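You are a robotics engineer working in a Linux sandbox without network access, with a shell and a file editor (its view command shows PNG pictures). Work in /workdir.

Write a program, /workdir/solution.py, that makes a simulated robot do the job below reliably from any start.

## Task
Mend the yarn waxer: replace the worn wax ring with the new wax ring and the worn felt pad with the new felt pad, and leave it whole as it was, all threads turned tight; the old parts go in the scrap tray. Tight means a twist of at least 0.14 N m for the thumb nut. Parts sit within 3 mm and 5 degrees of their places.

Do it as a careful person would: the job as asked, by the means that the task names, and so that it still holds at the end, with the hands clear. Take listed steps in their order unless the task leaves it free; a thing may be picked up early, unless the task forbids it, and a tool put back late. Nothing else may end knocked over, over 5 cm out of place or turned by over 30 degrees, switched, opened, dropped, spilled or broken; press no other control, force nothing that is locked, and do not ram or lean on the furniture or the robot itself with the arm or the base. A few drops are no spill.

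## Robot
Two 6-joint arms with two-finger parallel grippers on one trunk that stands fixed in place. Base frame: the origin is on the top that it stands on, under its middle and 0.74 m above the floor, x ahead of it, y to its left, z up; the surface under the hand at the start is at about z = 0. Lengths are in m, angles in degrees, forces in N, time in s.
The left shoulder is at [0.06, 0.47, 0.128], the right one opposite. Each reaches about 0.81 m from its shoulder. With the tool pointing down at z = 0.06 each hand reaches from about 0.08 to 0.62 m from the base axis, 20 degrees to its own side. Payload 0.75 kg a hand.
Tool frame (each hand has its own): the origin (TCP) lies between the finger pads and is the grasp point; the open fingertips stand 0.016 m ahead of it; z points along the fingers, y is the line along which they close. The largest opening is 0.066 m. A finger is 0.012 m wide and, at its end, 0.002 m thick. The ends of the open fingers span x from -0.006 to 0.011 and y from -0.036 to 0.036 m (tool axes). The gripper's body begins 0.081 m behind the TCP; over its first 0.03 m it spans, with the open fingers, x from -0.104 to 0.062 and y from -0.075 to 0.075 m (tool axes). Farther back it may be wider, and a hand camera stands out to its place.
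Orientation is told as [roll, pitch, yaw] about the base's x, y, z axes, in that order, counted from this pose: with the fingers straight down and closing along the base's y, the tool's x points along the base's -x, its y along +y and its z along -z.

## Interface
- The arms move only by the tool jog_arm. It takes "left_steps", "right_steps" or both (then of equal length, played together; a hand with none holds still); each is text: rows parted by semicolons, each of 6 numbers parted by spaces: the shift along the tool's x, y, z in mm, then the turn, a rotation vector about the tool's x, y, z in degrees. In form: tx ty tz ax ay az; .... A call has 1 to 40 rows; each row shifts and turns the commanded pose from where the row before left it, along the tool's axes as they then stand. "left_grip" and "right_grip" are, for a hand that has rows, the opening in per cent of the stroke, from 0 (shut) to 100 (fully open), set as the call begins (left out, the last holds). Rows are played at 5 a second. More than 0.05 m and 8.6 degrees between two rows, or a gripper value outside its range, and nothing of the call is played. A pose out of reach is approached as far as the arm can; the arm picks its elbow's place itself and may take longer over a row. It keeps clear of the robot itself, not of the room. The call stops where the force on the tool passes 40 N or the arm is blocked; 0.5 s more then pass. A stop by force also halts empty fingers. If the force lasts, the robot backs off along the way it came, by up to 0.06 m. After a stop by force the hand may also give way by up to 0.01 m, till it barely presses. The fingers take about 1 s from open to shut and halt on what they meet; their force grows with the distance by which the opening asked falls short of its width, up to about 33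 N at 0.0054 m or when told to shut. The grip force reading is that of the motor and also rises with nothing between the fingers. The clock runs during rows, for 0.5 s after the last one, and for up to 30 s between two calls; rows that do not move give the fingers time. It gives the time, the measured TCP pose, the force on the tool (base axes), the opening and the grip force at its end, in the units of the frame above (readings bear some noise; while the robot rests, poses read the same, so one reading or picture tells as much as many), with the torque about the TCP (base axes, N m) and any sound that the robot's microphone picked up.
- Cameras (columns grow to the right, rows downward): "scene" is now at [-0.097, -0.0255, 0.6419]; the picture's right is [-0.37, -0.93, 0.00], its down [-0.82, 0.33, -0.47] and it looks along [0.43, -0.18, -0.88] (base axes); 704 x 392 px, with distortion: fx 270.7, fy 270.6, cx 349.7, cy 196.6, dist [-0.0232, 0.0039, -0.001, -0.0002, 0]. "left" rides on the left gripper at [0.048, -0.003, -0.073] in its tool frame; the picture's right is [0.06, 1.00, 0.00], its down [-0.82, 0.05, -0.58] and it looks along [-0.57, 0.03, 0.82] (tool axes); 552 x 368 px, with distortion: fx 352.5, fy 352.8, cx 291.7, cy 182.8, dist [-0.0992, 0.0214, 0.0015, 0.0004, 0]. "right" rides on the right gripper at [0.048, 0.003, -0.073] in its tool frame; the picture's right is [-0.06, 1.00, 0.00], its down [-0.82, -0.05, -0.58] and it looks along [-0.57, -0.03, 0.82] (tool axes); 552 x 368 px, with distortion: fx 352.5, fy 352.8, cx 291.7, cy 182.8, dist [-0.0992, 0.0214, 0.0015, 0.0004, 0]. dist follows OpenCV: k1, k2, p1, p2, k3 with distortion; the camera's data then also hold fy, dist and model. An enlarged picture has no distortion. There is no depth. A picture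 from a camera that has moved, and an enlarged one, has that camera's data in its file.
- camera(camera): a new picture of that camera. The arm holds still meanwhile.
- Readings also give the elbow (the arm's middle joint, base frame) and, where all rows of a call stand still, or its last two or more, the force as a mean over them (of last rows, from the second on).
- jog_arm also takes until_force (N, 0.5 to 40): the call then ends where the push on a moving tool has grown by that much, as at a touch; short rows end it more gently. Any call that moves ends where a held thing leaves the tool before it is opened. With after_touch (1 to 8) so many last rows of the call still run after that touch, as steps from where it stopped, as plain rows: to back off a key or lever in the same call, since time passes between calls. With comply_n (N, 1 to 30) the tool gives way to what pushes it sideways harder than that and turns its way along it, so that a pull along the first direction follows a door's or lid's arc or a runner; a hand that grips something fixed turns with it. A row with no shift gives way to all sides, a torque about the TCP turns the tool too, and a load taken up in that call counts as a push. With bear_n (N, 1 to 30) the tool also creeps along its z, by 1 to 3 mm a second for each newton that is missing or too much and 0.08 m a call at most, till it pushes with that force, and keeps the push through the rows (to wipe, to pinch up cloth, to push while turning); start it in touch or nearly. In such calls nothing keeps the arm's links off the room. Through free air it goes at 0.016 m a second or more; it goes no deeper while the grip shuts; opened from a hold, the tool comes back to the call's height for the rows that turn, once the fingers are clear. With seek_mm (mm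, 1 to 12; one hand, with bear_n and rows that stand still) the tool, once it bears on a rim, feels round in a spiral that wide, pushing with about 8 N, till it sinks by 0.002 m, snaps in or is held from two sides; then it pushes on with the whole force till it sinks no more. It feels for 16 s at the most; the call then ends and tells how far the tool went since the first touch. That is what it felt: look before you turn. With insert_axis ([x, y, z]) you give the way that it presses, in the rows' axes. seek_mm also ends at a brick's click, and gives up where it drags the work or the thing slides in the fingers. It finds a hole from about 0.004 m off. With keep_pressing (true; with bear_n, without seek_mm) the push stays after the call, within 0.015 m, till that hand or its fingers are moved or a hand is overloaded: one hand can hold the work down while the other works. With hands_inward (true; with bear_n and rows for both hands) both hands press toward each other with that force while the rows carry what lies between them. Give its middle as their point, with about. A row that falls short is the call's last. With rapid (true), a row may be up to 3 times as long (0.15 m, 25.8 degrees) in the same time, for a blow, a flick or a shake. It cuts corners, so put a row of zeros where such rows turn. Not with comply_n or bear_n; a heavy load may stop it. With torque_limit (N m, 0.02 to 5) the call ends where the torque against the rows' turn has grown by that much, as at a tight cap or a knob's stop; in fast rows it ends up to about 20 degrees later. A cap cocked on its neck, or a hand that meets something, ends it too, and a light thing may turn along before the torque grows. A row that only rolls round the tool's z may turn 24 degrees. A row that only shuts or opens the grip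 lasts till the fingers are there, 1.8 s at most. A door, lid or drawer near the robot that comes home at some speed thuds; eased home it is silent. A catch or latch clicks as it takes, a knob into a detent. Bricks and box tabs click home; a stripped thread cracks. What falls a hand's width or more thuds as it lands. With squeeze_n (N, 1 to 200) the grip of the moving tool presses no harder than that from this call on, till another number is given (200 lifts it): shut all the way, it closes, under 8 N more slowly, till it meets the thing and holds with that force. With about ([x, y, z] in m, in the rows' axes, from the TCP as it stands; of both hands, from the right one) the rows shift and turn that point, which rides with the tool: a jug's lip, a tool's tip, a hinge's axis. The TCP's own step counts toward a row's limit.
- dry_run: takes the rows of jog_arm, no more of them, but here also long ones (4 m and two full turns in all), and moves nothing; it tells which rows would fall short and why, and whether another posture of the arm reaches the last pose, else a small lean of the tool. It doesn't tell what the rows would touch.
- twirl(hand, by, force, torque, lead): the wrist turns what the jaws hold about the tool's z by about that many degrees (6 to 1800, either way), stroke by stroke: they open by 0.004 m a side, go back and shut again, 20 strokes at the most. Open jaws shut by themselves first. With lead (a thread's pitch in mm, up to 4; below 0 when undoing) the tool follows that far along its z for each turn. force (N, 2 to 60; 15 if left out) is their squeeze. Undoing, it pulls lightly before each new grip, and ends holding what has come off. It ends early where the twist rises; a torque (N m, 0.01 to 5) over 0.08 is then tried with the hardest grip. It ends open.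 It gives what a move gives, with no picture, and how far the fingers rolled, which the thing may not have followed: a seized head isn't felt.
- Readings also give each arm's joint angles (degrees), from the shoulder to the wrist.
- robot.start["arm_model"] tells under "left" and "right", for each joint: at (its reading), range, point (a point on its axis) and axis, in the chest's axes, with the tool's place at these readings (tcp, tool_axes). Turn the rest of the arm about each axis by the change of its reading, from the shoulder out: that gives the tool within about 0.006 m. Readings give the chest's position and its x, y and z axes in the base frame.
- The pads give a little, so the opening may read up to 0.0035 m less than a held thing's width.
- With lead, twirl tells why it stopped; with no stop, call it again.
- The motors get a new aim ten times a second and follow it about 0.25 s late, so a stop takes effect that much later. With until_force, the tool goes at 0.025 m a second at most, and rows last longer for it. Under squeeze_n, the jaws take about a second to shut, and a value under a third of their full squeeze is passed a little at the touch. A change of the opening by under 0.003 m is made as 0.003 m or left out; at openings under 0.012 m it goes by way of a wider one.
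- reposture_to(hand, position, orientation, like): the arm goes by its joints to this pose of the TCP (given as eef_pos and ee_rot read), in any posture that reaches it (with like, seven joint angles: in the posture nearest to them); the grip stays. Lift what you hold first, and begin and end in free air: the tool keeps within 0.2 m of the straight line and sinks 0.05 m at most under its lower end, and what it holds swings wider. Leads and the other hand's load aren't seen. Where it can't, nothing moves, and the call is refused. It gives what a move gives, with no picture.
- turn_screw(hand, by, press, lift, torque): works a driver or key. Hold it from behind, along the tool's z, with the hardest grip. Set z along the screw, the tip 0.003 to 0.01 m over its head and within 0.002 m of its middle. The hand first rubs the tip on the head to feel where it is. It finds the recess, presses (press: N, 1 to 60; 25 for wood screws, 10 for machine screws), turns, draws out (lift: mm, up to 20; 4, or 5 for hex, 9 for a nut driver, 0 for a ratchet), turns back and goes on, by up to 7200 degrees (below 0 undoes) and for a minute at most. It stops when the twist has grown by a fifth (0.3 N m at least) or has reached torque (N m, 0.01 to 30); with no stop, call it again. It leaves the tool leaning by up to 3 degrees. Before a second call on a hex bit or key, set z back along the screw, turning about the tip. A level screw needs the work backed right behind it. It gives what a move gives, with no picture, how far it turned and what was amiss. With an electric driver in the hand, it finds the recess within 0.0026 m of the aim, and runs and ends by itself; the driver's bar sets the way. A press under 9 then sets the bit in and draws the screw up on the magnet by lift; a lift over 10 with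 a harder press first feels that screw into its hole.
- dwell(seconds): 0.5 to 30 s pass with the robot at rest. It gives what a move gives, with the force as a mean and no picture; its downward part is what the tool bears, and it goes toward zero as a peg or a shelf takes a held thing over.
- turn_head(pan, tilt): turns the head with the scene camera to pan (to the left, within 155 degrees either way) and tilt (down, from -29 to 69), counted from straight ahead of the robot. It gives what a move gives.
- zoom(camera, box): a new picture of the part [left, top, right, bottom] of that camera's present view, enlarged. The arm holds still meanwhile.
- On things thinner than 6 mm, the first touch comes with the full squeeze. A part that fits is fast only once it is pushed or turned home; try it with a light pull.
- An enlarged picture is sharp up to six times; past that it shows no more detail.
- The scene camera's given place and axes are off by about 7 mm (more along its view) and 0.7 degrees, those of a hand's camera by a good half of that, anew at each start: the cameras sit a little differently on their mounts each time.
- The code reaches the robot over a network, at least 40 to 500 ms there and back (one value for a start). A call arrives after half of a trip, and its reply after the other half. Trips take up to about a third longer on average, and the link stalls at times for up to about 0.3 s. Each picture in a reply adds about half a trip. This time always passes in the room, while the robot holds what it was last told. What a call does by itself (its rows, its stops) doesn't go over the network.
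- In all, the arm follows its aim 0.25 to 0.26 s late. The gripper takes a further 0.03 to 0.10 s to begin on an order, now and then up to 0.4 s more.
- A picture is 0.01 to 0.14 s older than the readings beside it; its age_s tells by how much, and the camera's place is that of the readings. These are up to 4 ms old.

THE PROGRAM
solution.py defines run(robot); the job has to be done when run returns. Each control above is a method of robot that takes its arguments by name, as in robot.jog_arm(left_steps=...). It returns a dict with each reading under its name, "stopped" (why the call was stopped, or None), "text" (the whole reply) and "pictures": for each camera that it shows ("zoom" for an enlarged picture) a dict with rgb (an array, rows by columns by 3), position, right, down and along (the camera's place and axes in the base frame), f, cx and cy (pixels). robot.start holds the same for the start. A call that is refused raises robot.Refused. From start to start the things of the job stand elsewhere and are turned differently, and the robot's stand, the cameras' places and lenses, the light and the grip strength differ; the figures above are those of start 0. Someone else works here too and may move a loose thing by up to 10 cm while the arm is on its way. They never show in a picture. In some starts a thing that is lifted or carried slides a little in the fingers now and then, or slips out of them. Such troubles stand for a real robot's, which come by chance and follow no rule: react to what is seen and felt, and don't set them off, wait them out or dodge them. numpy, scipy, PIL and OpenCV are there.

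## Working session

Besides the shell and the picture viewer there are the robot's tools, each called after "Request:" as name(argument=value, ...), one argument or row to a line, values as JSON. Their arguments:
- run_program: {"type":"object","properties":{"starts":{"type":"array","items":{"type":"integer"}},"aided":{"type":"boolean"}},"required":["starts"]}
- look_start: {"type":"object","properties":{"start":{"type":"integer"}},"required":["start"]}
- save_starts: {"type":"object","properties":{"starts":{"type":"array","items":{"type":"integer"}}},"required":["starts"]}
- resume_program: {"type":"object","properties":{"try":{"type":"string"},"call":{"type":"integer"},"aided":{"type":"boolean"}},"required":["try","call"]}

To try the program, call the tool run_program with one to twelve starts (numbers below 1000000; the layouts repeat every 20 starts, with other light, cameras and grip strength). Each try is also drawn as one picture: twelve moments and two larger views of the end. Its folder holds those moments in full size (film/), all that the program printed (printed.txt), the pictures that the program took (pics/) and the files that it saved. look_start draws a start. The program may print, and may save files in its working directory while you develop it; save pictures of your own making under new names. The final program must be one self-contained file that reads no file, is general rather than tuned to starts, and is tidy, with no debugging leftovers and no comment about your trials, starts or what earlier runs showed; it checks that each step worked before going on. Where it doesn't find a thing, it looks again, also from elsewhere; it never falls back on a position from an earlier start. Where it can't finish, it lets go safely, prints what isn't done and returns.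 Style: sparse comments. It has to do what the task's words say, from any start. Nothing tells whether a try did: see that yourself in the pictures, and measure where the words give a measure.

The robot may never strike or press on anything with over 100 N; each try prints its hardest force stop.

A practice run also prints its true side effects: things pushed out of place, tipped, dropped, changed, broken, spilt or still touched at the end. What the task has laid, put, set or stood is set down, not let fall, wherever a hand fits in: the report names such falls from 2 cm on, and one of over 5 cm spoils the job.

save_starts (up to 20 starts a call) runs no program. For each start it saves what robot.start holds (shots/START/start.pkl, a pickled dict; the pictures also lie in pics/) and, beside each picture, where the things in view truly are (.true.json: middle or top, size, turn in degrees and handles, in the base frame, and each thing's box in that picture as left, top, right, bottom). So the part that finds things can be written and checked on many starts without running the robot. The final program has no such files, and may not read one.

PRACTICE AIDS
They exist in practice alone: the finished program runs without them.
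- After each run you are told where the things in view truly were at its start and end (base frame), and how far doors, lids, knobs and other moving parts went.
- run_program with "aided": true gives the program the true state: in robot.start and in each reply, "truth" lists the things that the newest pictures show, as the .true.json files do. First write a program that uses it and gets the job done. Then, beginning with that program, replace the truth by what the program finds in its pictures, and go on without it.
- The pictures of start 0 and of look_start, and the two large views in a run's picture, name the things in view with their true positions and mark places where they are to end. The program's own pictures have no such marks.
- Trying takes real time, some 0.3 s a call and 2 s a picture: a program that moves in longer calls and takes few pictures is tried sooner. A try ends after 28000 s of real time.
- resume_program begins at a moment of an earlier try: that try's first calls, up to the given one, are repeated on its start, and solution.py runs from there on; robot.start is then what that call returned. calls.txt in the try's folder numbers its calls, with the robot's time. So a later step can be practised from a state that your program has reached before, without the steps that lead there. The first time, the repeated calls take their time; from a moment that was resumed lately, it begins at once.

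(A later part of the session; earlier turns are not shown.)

```bash
cd /workdir && cat src/c_shapes.py src/d_vision.py src/e_calib.py
```

```text
def circle(radius, z, count=60):
    angle = np.arange(count) * 2 * np.pi / count
    return np.c_[radius * np.cos(angle), radius * np.sin(angle), np.full(count, z)]


def puck(radius, bottom, top, bevel):
    rings = [(radius - bevel, bottom), (radius, bottom + bevel), (radius, top - bevel), (radius - bevel, top)]
    return np.vstack([circle(r, z) for r, z in rings])


def slab(half_length, half_width, bottom, top, rounding):
    arc = np.radians([0, 30, 60, 90])
    a, e = (grid.ravel() for grid in np.meshgrid(arc, arc))
    corner = rounding * np.c_[np.cos(e) * np.cos(a), np.cos(e) * np.sin(a), np.sin(e)]
    corner += np.array([half_length, half_width, (top - bottom) / 2]) - rounding
    return np.vstack([corner * signs for signs in product((1, -1), repeat=3)]) + (top + bottom) / 2 * UP


def grid(half_length, half_width, z, step=0.01):
    axes = [np.linspace(-half, half, int(2 * half / step) + 2) for half in (half_length, half_width)]
    x, y = np.meshgrid(*axes)
    return np.c_[x.ravel(), y.ravel(), np.full(x.size, z)]


TIPS = 16.1 * MM
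TIP_MIDDLE = 3.4 * MM
FINGER = np.array([[13.5, 12.7, -8.9], [8.5, 1.9, 16.1], [8.5, -0.1, 16.1], [-1.3, -0.1, 16.1], [-15.7, 3.9, -23.9],
                   [18.5, 23.5, -33.9], [-22.9, 5.9, -43.9], [20, 70, -40], [-20, 70, -40]]) * MM


def fingers(opening):
    return [(FINGER + [0, opening / 2, 0]) * [1, side, 1] for side in (1, -1)]


PLATE_HALF = np.array([0.11, 0.05])
PLATE_TOP = 17.3 * MM
PLATE = slab(*PLATE_HALF, 5.2 * MM, PLATE_TOP, 4 * MM)
STUD_TOP = 108 * MM
TRAY_HALF, TRAY_FLOOR, TRAY_RIM = np.array([0.075, 0.06]), 4 * MM, 22 * MM
BOARD_HALF, BOARD_TOP = np.array([0.1, 0.11]), 12 * MM
WOOD = np.float32([0.3, 0.47, 4.8])

# Mixes of red, green and blue in which edges are sought. A single mix has to fall outward across the edge.
ANY_COLOUR = np.float32([[1, 0, 0.2], [-1, 1, 0.2], [0, -1, 0.2]]) / 12
GREEN = np.float32([[-1], [1], [0]]) / 12
WHITE = np.float32([[0], [0], [1]]) / 20
BLACK = np.float32([[-1], [-1], [-1]]) / 45


class View:
    """A picture with its lens, the camera's pose and the outlines of what is known to stand in front."""

    def __init__(self, picture):
        self.rgb = cv2.GaussianBlur(picture["rgb"].astype(np.float32), (0, 0), 0.7) + 5
        self.size = np.array(self.rgb.shape[1::-1])
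        self.focal = np.array([picture["f"], picture.get("fy", picture["f"])])
        self.centre = np.array([picture["cx"], picture["cy"]])
        self.lens = np.array(picture.get("dist", np.zeros(5)), float)
        axes = Rotation.from_matrix(np.transpose([picture["right"], picture["down"], picture["along"]]))
        self.pose = pose(axes.as_matrix(), picture["position"])
        self.screens = []

    @cached_property
    def tint(self):
        """Log red/green, log green/blue and log green, each counted from the table's wood."""
        tint = np.log(self.rgb) @ np.float32([[1, 0, 0], [-1, 1, 1], [0, -1, 0]])
        wood = tint[(abs(tint - WOOD) < [0.16, 0.2, 0.8]).all(-1)]
        return tint - (np.median(wood, 0) if len(wood) > 3000 else WOOD)

    @cached_property
    def clear(self):
        """Which pixels no screen hides."""
        mask = np.ones(self.rgb.shape[:2], np.float32)
        for corners in self.screens:
            cv2.fillConvexPoly(mask, np.int32(corners * self.focal + self.centre), 0)
        return cv2.erode(mask, np.ones((7, 7)), borderValue=0)

    @cached_property
    def edges(self):
        """The colour gradient's structure tensor, scaled so that any clear edge counts as one."""
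        smooth = cv2.GaussianBlur(self.rgb @ ANY_COLOUR, (0, 0), 1.2)
        dx, dy = (cv2.Sobel(smooth, -1, *order) / 8 for order in ((1, 0), (0, 1)))
        tensor = np.dstack([(dx * dx).sum(2), (dx * dy).sum(2), (dy * dy).sum(2)])
        return tensor * (self.clear / (tensor[..., 0] + tensor[..., 2] + 0.25 ** 2))[..., None]

    def flat(self, points):
        local = (points - self.pose[:3, 3]) @ self.pose[:3, :3]
        return np.clip(local[..., :2] / np.maximum(local[..., 2:], 0.005), -50, 50)

    def pixels(self, points):
        x, y = np.moveaxis(np.clip(self.flat(points), -1.6, 1.6), -1, 0)
        k1, k2, p1, p2, k3 = self.lens
        r = x * x + y * y
        bent = [x * k + 2 * p1 * x * y + p2 * (r + 2 * x * x), y * k + p1 * (r + 2 * y * y) + 2 * p2 * x * y]
        return np.stack(bent, -1) * self.focal + self.centre

    def outline(self, solid):
        """The corners of a convex solid's silhouette, in order."""
        return solid[cv2.convexHull(np.float32(1000 * self.flat(solid)), returnPoints=False).ravel()]

    def screen(self, solid):
        self.screens.append(self.flat(self.outline(solid)))

    def covered(self, points, corners, margin):
        sides = np.roll(corners, -1, 0) - corners
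        inward = sides[:, ::-1] * [-1, 1] / (np.linalg.norm(sides, axis=1, keepdims=True) + 1e-12)
        return (self.flat(points) @ inward.T - (corners * inward).sum(1) > -margin / self.focal[0]).all(-1)

    def shows(self, points, margin=3):
        uv = self.pixels(points)
        shown = ((uv > margin) & (uv < self.size - 1 - margin)).all(-1)
        for screen in self.screens:
            shown &= ~self.covered(points, screen, margin)
        return shown

    def along(self, outline, count):
        """Points spread evenly over an outline as it is seen, and its direction at them."""
        sides = np.roll(outline, -1, 0) - outline
        lengths = np.linalg.norm(self.flat(outline + sides) - self.flat(outline), axis=1)
        ends = np.cumsum(lengths)
        way = (np.arange(count) + 0.5) / count * ends[-1]
        i = np.searchsorted(ends, way)
        return outline[i] + sides[i] * (1 - (ends[i] - way) / lengths[i])[:, None], sides[i]

    def across(self, points, directions):
        """The pixels of points on an outline, and the outward normals there."""
        uv = self.pixels(points)
        step = self.pixels(points + 1e-5 * directions / np.linalg.norm(directions, axis=-1, keepdims=True)) - uv
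        return uv, step[..., ::-1] * [1, -1] / (np.linalg.norm(step, axis=-1, keepdims=True) + 1e-12)


def sample(image, uv):
    uv = np.float32(uv)
    return cv2.remap(image, uv[..., 0], uv[..., 1], cv2.INTER_LINEAR, borderMode=cv2.BORDER_REPLICATE)


def find_edges(rgb, mix, uv, normals, reach):
    """Where, along each normal, the mix changes most steeply. The last pixels are settled in linear light."""
    way = np.arange(-reach - 1.5, reach + 1.51, 0.5)
    profile = sample(rgb, uv[:, None] + way[:, None] * normals[:, None])
    if reach <= 3:
        level = profile.mean((1, 2), keepdims=True)
        profile = level * (profile / level) ** 2.2 / 2.2
    slope, way = (profile[:, :-4] - profile[:, 4:]) @ mix, way[2:-2]
    slope = np.linalg.norm(slope, axis=2) if mix is ANY_COLOUR else np.maximum(slope[..., 0], 0)
    peaks = slope[:, 1:-1] * (slope[:, 1:-1] >= np.maximum(slope[:, :-2], slope[:, 2:]))
    rows, best = np.arange(len(uv)), np.argmax(peaks * np.exp(-0.5 * (way[1:-1] / reach) ** 2), 1)
    a, b, c = (slope[rows, best + k] for k in range(3))
    offset = way[best + 1] + 0.25 * np.clip((a - c) / np.minimum(a - 2 * b + c, -1e-6), -1, 1)
    return uv + offset[:, None] * normals, peaks[rows, best]


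class Fit:
    """Moves a thing from pose T, within the covariance spread, till its contours lie on the picture's edges.

    contours(T, reach) lists (mix, points, directions) for the stretches that should show; matches counts,
    for each of them, the points that lie on an edge.
    """
    CONTRAST = 0.5

    def __init__(self, view, T, spread, contours, reaches, twist=np.zeros(6)):
        self.twist, self.spread, self.pose = twist.copy(), spread, T
        self.share, self.matches = 0.0, np.zeros(1)
        prior = np.linalg.inv(spread)
        for reach in reaches:
            now = nudged(T, self.twist)
            stretch, local, normals, edges, strength = self.measure(view, now, contours(now, reach), reach)
            if len(local) < 8:
                return
            scale, usable = max(0.5, reach / 4), strength > self.CONTRAST
            for _ in range(3):
                points = apply(nudged(T, self.twist), local)
                misses = ((view.pixels(points) - edges) * normals).sum(1)
                slopes = np.transpose([((view.pixels(points + 1e-6 * axis) - edges) * normals).sum(1) - misses
                                       for axis in np.eye(3)]) / 1e-6
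                J = np.c_[slopes, np.cross(points - T[:3, 3] - self.twist[:3], slopes)]
                weights = usable / (scale ** 2 + misses ** 2) / 4
                information = J.T * weights @ J + prior
                self.twist -= np.linalg.solve(information, J.T @ (weights * misses) + prior @ self.twist)
        self.pose, self.spread = nudged(T, self.twist), np.linalg.inv(information)
        self.matches = np.bincount(stretch, usable & (abs(misses) < 2.4 * scale))
        self.share = self.matches.sum() / len(misses)

    @staticmethod
    def measure(view, T, contours, reach):
        found = [(np.zeros(0, int), np.zeros((0, 3)), np.zeros((0, 2)), np.zeros((0, 2)), np.zeros(0))]
        for i, (mix, points, directions) in enumerate(contours):
            shown = view.shows(points, min(reach, 4) + 2)
            if shown.any():
                uv, normals = view.across(points[shown], directions[shown])
                edges, strength = find_edges(view.rgb, mix, uv, normals, reach)
                found.append((np.full(len(uv), i), apply(inv(T), points[shown]), normals, edges, strength))
        return [np.concatenate(column) for column in zip(*found)]


def variances(*deviations):
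    return np.diag(np.hstack(deviations) ** 2)


def find_mount(view, hand, opening):
    """The camera's true pose in the tool frame, from where the fingers show in its picture."""
    lines = []
    for side, finger in zip((1, -1), fingers(opening)):
        for a, b, count, inset in ((0, 1, 14, 0.08), (2, 3, 8, 0.2), (3, 4, 14, 0.08)):
            share = np.linspace(inset, 1 - inset, count)[:, None]
            points = apply(inv(view.pose) @ hand, finger[a] + share * (finger[b] - finger[a]))
            lines.append((points, side * np.gradient(points, axis=0)))

    def contours(T, reach):
        return [(BLACK, apply(T, points), -directions @ T[:3, :3].T) for points, directions in lines]

    spread = variances([3 * MM] * 3, [0.3 * DEG] * 3)
    spread[:3, :3] += np.outer(view.pose[:3, 2], view.pose[:3, 2]) * (7 * MM) ** 2
    fit = Fit(view, view.pose, spread, contours, (30, 25, 15, 8, 5, 3, 2))
    return inv(hand) @ view.pose @ inv(fit.pose) @ view.pose, fit.share
class Calibration:
    """A Kalman filter over the errors of both arms and of the head camera, with the waxer as its landmark."""
    ARM = np.r_[np.array([0.6, 0.8, 0.5, 2.5, 1.5, 1.7]) * DEG, [0.4 * MM] * 3, [0.3 * DEG] * 3]
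    SLACK = variances([0.4 * MM] * 3, [0.1 * DEG] * 3)

    def __init__(self):
        self.state = np.zeros(33)
        self.errors = {"right": self.state[:12], "left": self.state[12:24], "scene": self.state[24:30]}
        self.spread = variances(self.ARM, self.ARM, [8 * MM] * 3, [0.7 * DEG] * 3, np.zeros(3))

    @property
    def waxer(self):
        return upright([*self.state[30:32], 0], self.state[32])

    def place_waxer(self, T):
        self.state[30:] = *T[:2, 3], np.arctan2(T[1, 0], T[0, 0])
        self.spread[30:], self.spread[:, 30:] = 0, 0
        self.loosen_waxer(20 * MM, 4 * DEG)

    def loosen_waxer(self, shift, angle):
        self.spread[30:, 30:] += variances(shift, shift, angle)

    def sight(self, view, camera, contours, reaches, guess=None):
        """Learns from a view of the waxer and gives its pose there. camera() is the pose under the present errors."""
        kept = self.state.copy()
        for stage in (reaches, (3, 2)):
            view.pose, T, H = camera(), self.waxer, np.zeros((6, 33))
            for i in range(33):
                self.state[i] += 1e-5
                H[:, i] = twist_to(T, view.pose @ inv(camera()) @ self.waxer) / 1e-5
                self.state[i] -= 1e-5
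            expected = H @ self.spread @ H.T + self.SLACK
            fit = Fit(view, T, expected, contours, stage, twist_to(T, T if guess is None else guess))
            if fit.share < 0.55 or fit.matches.sum() < 30 or fit.matches[1:].sum() < 10:
                self.state[:] = kept
                return None
            gain = self.spread @ H.T @ np.linalg.inv(expected)
            self.state += gain @ fit.twist
            guess = camera() @ inv(view.pose) @ fit.pose
        self.spread -= gain @ (expected - fit.spread) @ gain.T
        view.pose = camera()
        return guess
```

```bash
cd /workdir && cat src/f_table.py src/g_parts.py; cat dev/show.sh dev/brief.sh; cat layouts.txt | head -50
```

```text
CELL = 2.5 * MM
CELLS = np.stack(np.meshgrid(np.arange(-0.08, 0.66, CELL), np.arange(-0.62, 0.56, CELL), indexing="ij"), -1)


def cell_of(points):
    index = np.rint((np.asarray(points)[..., :2] - CELLS[0, 0]) / CELL).astype(int)
    return tuple(np.moveaxis(np.clip(index, 0, np.array(CELLS.shape[:2]) - 1), -1, 0))


def cells_in(T, half):
    return (abs((CELLS - T[:2, 3]) @ T[:2, :2]) < half).all(-1)


def cells_near(point, radius):
    return np.linalg.norm(CELLS - point[:2], axis=-1) < radius


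def grown(cells, margin):
    size = 2 * int(round(margin / CELL)) + 1
    return cv2.dilate(np.float32(cells), cv2.getStructuringElement(cv2.MORPH_ELLIPSE, (size, size)))


def ramp(value, zero, one):
    return np.clip((value - zero) / (one - zero), -1, 1)


def greenness(view):
    red, yellow, _ = cv2.split(view.tint)
    return np.minimum((ramp(red, -0.2, -0.3) + ramp(0.6 * yellow - red, 0.2, 0.3)) / 2, ramp(yellow, 0.2, 0.1))


def greyness(view):
    return np.minimum(ramp(view.tint[..., 1], -0.2, -0.3), ramp(view.tint[..., 2], -1.0, -0.8))


def woodness(view):
    red, yellow, light = cv2.split(view.tint)
    return np.minimum(ramp(np.hypot(red + 0.15 * light, yellow + 0.22 * light), 0.22, 0.16), ramp(light, -1.3, -1.1))


def from_above(view, image, z):
    """An image laid over the table's cells at height z, zero where the view doesn't show them."""
    points = np.dstack([CELLS, np.full(CELLS.shape[:2], z)])
    return sample(np.float32(image), view.pixels(points)) * view.shows(points)


def find_rectangle(evidence, half, where=True, yaws=np.arange(-180, 0, 6) * DEG):
    """The pose of the rectangle that is best filled with evidence and bare round about, and its score up to 1."""
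    span = np.arange(-1, 1.001, 1 / int((norm(half) + 0.02) / CELL)) * int((norm(half) + 0.02) / CELL) * CELL
    offsets = np.stack(np.meshgrid(span, span, indexing="ij"), -1)

    def trial(yaw):
        beyond = (abs(offsets @ turn(yaw * UP)[:2, :2]) - half).max(-1)
        inside = np.clip(0.5 - beyond / CELL, 0, 1)
        around = (1 - inside) * (beyond < 0.014)
        kernel = (inside / inside.sum() - around / around.sum()) / 2
        scores = np.where(where, cv2.filter2D(np.float32(evidence), -1, kernel, borderType=cv2.BORDER_CONSTANT), -1)
        best = np.unravel_index(scores.argmax(), scores.shape)
        return scores[best], yaw, best

    _, rough, _ = max(map(trial, yaws))
    score, yaw, best = max(map(trial, rough + np.arange(-3, 4) * DEG))
    return upright([*CELLS[best], 0], yaw), score


def rising_outward(strange):
    """Heights for large unknown things such as the leaflet, which are taken to rise steeply from their near foot."""
    strange = np.uint8(strange & (CELLS[..., 0] > 0.2))
    strange = cv2.morphologyEx(strange, cv2.MORPH_CLOSE, np.ones((7, 7), np.uint8))
    strange = cv2.morphologyEx(strange, cv2.MORPH_OPEN, np.ones((23, 23), np.uint8))
    return np.float32(3 * CELL * np.cumsum(np.cumsum(strange, axis=0) > 0, axis=0))


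def hand_underside(opening):
    """Points on the fingers, the camera and the body of a hand, in its tool frame."""
    points = [grid(0.085, 0.075, TIPS - 0.095, 0.012) - [0.02, 0, 0], grid(0.022, 0.024, TIPS - 0.075) + [0.048, 0, 0]]
    for h in np.arange(0, 0.09, 0.005):
        xs = np.linspace(-1.3 * MM - 0.36 * h, 8.5 * MM + 0.2 * h, 3)
        ys = opening / 2 + np.array([0, 2 * MM + 0.45 * h])
        points.append([[x, side * y, TIPS - h] for x, y, side in product(xs, ys, (1, -1))])
    return np.vstack(points)


class Room:
    """How much room a hand has over a map of heights."""
    MARGINS = np.array([0, 2.5, 5, 10, 15, 20]) * MM

    def __init__(self, heights):
        self.maps = np.dstack([grown(heights, margin) for margin in self.MARGINS])

    def around(self, points):
        """The count of margins that the points keep, for each set of points along the last axis but one."""
        return (self.maps[cell_of(points)] < points[..., 2:] + 4 * MM).all(-2).sum(-1)
class Part:
    """A round part of the waxer. Its pose is that of the middle of its underside; sizes are given in mm."""

    def __init__(self, name, diameter, height, seat, tint, bevel=0.7, hole=9.4, neck=0, soft=False):
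        self.name, self.tint, self.soft = name, np.float32(tint), soft
        self.radius, self.height, self.seat, self.hole = np.array([diameter / 2, height, seat, hole / 2]) * MM
        self.solid = puck(self.radius, neck * MM, self.height, bevel * MM)
        self.gap = min(4 * MM, 0.28 * self.height) if hole else 2 * MM

    def middle(self, T):
        return apply(T, self.height / 2 * UP)

    def resting(self, spot, lean=np.zeros(3)):
        """The pose in which the part, leaning so, has its middle over spot and its lowest point at spot's height."""
        T = pose(turn(lean), np.zeros(3))
        lowest = min(0.0, apply(T, self.solid)[:, 2].min())
        return shifted(T, spot - self.middle(T) * [1, 1, 0] - lowest * UP)

    def ring_on_face(self, view, T, radius):
        upper = apply(inv(T), view.pose[:3, 3])[2] > self.height / 2
        return view.outline(apply(T, circle(radius, upper * self.height)))

    def contours(self, view):
        def at(T, reach):
            found = [(ANY_COLOUR, *view.along(view.outline(apply(T, self.solid)), 72))]
            if self.hole and reach < 9:
                found.append((ANY_COLOUR, *view.along(self.ring_on_face(view, T, self.hole), 20)))
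            return found
        return at

    @lru_cache(maxsize=4)
    def likeness(self, view):
        """How well each pixel has the part's colour, from -1 to 1."""
        low, high = self.tint
        beyond = np.max(np.maximum(low - view.tint, view.tint - high) * [1, 1, 0.4], axis=2)
        return np.float32(ramp(beyond, 0.03, -0.03)) * view.clear

    def scores(self, view, T, shifts):
        """How well edges and colour agree with the part at T, for each of these shifts in the picture."""
        stretches = [view.along(view.outline(apply(T, self.solid)), 48)]
        if self.hole:
            stretches += [view.along(self.ring_on_face(view, T, radius), 16) for radius in (self.radius, self.hole)]
        uv, normals = view.across(*map(np.vstack, zip(*stretches)))
        xx, xy, yy = np.moveaxis(sample(view.edges, uv + shifts), -1, 0)
        edges = xx * normals[:, 0] ** 2 + 2 * xy * normals.prod(1) + yy * normals[:, 1] ** 2
        inner = 0.75 * uv[:48:2] + 0.25 * uv[:48].mean(0)
        return edges.mean(1) + 0.3 * sample(self.likeness(view), inner + shifts).mean(1)

    def search(self, view, T, radius):
        """Slides the part over the picture by up to radius. Gives the best score and the pose that has it."""
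        depth = max(0.03, apply(inv(view.pose), self.middle(T))[2])
        reach = radius / depth * view.focal[0]
        step = np.linspace(-reach, reach, 2 * int(np.clip(reach / 1.5, 1, 22)) + 1)
        shifts = np.stack(np.meshgrid(step, step), -1).reshape(-1, 1, 2)
        scores = self.scores(view, T, shifts)
        return scores.max(), shifted(T, view.pose[:3, :2] @ (shifts[scores.argmax(), 0] / view.focal) * depth)

    def fit(self, view, T, guess, shift, height, lean):
        """Fits the part, which is expected at T within these deviations along its own axes. Gives score and pose."""
        axes = np.kron(np.eye(2), T[:3, :3])
        spread = axes @ variances(shift, shift, height, lean, lean, 1e-3) @ axes.T
        fit = Fit(view, T, spread, self.contours(view), (6, 4, 3, 2, 2), twist_to(T, guess))
        return fit.share * self.scores(view, fit.pose, np.zeros((1, 1, 2)))[0], fit.pose

    def find(self, view, poses, radius, *deviations):
        """The score and pose of the best fit within radius of any of these poses."""
        found = sorted((self.search(view, T, radius) + (T,) for T in poses), key=first, reverse=True)
        return max((self.fit(view, T, guess, *deviations) for _, guess, T in found[:3]), key=first)


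def waxer_contours(view, stack):
    """The plate's outline, and those of the porcelain discs and the nut where they stand out from what is behind.

    The plate's near sides mirror the table, so they serve for a rough fit only.
    """
    mixes = {"plate": GREEN, "disc": WHITE, "nut": BLACK}
    alike = {"disc": ("disc",), "nut": ("weight", "pad", "ring")}
    bodies = [("plate", PLATE)] + [(part.name.split()[-1], part.solid + height * UP) for part, height in stack.items()]
    posts = [puck(0.012, PLATE_TOP, 0.065, 0) + [side * 0.085, 0, 0] for side in (1, -1)]
    posts.append(puck(0.005, PLATE_TOP, STUD_TOP, 0))

    def at(T, reach):
        outlines = [view.outline(apply(T, solid)) for _, solid in bodies]
        corners = [view.flat(outline) for outline in outlines]
        found, margin = [], min(reach, 8) + 2
        for i, (kind, _) in enumerate(bodies):
            if kind != "plate" and (kind not in mixes or reach > 6):
                continue
            points, directions = view.along(outlines[i], 200 if kind == "plate" else 60)
            hiding = corners[i + 1:] + [corners[k] for k in range(i) if bodies[k][0] in alike[kind]]
            if kind == "plate":
                hiding += [view.flat(view.outline(apply(T, post))) for post in posts]
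            shown = ~np.any([view.covered(points, c, margin) for c in hiding] + [np.zeros(len(points))], 0)
            shown &= (apply(inv(T), points)[:, 2] > 11 * MM) | (reach > 10)
            found.append((mixes[kind], points[shown], directions[shown]))
        return found
    return at
#!/bin/bash
# show.sh RUN FROM TO : log lines between two call numbers, compacted
python3 - "$@" <<'P'
import sys,re
L=open('/workdir/runs/%s/log.txt'%sys.argv[1]).read().replace('\n        miss',' miss').split('\n')
a,b=int(sys.argv[2]),int(sys.argv[3]);n=0
for l in L:
    m=re.match(r'   #(\d+)',l)
    if m:n=int(m.group(1))
    if a<=n<=b and not l.startswith(('  File','    ','Trace')):
        if len(sys.argv)<5: l=re.sub(r' lag .*','',l)
        l=re.sub(r'\s+',' ',l).replace('[ ','[').replace('. ',' ').replace("'",'').replace('until_force','uf').replace('right_grip','g').replace('left_grip','g').replace('squeeze_n','sq').replace('stopped in row','row').replace('the force on the tool changed by as much as was asked','touch')
        print(l[:230])
P
#!/bin/bash
# brief.sh RUN [pattern]
grep -E "${2:-^  (find|waxer|survey|tray)|^real|TROUBLE|SOUND}" /workdir/runs/$1/log.txt | sed -E 's/ +/ /g; s/\[ /[/g; s/ \]/]/g; s/\. / /g; s/\.\]/]/g' | cut -c1-200
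--- 0 [0.3363, 0.1042, 0.2389] [0.35, -0.2273, 0.2407] [-22.0, 62.1] [-0.097  -0.0255  0.6419] [0.06, 0.47, 0.0]
    yarn waxer [0.232, -0.053, 0.054] [0.22, 0.1, 0.108] -66.0
    porcelain disc [0.232, -0.053, 0.039] [0.048, 0.048, 0.009] -66.0
    wax ring [0.263, 0.159, 0.02] [0.038, 0.038, 0.016] 143.0
    porcelain disc [0.232, -0.053, 0.064] [0.048, 0.048, 0.009] -66.0
    felt pad [0.18, 0.205, 0.017] [0.032, 0.032, 0.009] -45.0
    brass weight [0.232, -0.053, 0.086] [0.034, 0.034, 0.016] -66.0
    thumb nut [0.232, -0.053, 0.105] [0.03, 0.03, 0.019] -66.0
    scrap tray [0.344, -0.312, 0.011] [0.15, 0.12, 0.022] -83.0
    waxer parts board [0.288, 0.201, 0.006] [0.2, 0.22, 0.012] -84.0
    leaflet [0.552, -0.024, 0.133] [0.42, 0.193, 0.265] -87.0
--- 1 [0.3477, 0.058, 0.2384] [0.3111, -0.2792, 0.2981] [-16.1, 65.5] [-0.099  -0.0177  0.6381] [0.06, 0.47, 0.0]
    yarn waxer [0.156, -0.09, 0.054] [0.22, 0.1, 0.108] -99.0
    porcelain disc [0.156, -0.09, 0.039] [0.048, 0.048, 0.009] -99.0
    wax ring [0.133, 0.153, 0.02] [0.038, 0.038, 0.016] -90.0
    porcelain disc [0.156, -0.09, 0.064] [0.048, 0.048, 0.009] -99.0
    felt pad [0.214, 0.185, 0.017] [0.032, 0.032, 0.009] -132.0
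    brass weight [0.156, -0.09, 0.086] [0.034, 0.034, 0.016] -99.0
    thumb nut [0.156, -0.09, 0.105] [0.03, 0.03, 0.019] -99.0
    leaflet [0.502, -0.116, 0.133] [0.42, 0.193, 0.265] -92.0
    waxer parts board [0.229, 0.171, 0.006] [0.2, 0.22, 0.012] -101.0
    scrap tray [0.218, -0.33, 0.011] [0.15, 0.12, 0.022] -60.0
--- 2 [0.346, 0.0662, 0.2389] [0.354, -0.2209, 0.2406] [-19.3, 57.6] [-0.0905 -0.0245  0.6475] [0.06, 0.47, 0.0]
    yarn waxer [0.307, -0.087, 0.054] [0.22, 0.1, 0.108] -93.0
    porcelain disc [0.307, -0.087, 0.039] [0.048, 0.048, 0.009] -93.0
    wax ring [0.265, 0.207, 0.02] [0.038, 0.038, 0.016] -88.0
    porcelain disc [0.307, -0.087, 0.064] [0.048, 0.048, 0.009] -93.0
    felt pad [0.197, 0.245, 0.017] [0.032, 0.032, 0.009] 179.0
    brass weight [0.307, -0.087, 0.086] [0.034, 0.034, 0.016] -93.0
    thumb nut [0.307, -0.087, 0.105] [0.03, 0.03, 0.019] -93.0
    worn wax ring [0.307, -0.087, 0.052] [0.038, 0.038, 0.016] -93.0
    worn felt pad [0.307, -0.087, 0.073] [0.032, 0.032, 0.009] -93.0
    leaflet [0.518, -0.152, 0.133] [0.42, 0.193, 0.265] -100.0
    scrap tray [0.285, -0.337, 0.011] [0.15, 0.12, 0.022] -95.0
    waxer parts board [0.272, 0.242, 0.006] [0.2, 0.22, 0.012] -98.0
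--- 3 [0.3953, 0.4709, 0.2032] [0.2733, -0.3175, 0.3636] [-28.6, 67.3] [-0.1064 -0.0292  0.6362] [0.06, 0.47, 0.0]
    yarn waxer [0.219, -0.12, 0.054] [0.22, 0.1, 0.108] -106.0
    porcelain disc [0.219, -0.12, 0.039] [0.048, 0.048, 0.009] -106.0
    wax ring [0.17, 0.129, 0.02] [0.038, 0.038, 0.016] 136.0
    porcelain disc [0.219, -0.12, 0.064] [0.048, 0.048, 0.009] -106.0
    felt pad [0.262, 0.141, 0.017] [0.032, 0.032, 0.009] 138.0
    brass weight [0.219, -0.12, 0.086] [0.034, 0.034, 0.016] -106.0
    thumb nut [0.219, -0.12, 0.105] [0.03, 0.03, 0.019] -106.0
    scrap tray [0.218, -0.345, 0.011] [0.15, 0.12, 0.022] -83.0
    leaflet [0.431, -0.123, 0.133] [0.42, 0.193, 0.265] -90.0
    waxer parts board [0.198, 0.15, 0.006] [0.2, 0.22, 0.012] -89.0
--- 4 [0.2749, 0.0867, 0.277] [0.3088, -0.1705, 0.2405] [7.2, 53.0] [-0.0816  0.0099  0.6537] [0.06, 0.47, 0.0]
    yarn waxer [0.247, -0.046, 0.054] [0.22, 0.1, 0.108] -107.0
    porcelain disc [0.247, -0.046, 0.039] [0.048, 0.048, 0.009] -107.0
    wax ring [0.167, 0.246, 0.02] [0.038, 0.038, 0.016] 174.0
```

```bash
cd /workdir && dev/show.sh 034 540 690 | cut -c1-190
```

```text
Traceback (most recent call last):
  File "<stdin>", line 2, in <module>
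FileNotFoundError: [Errno 2] No such file or directory: '/workdir/runs/034/log.txt'
```

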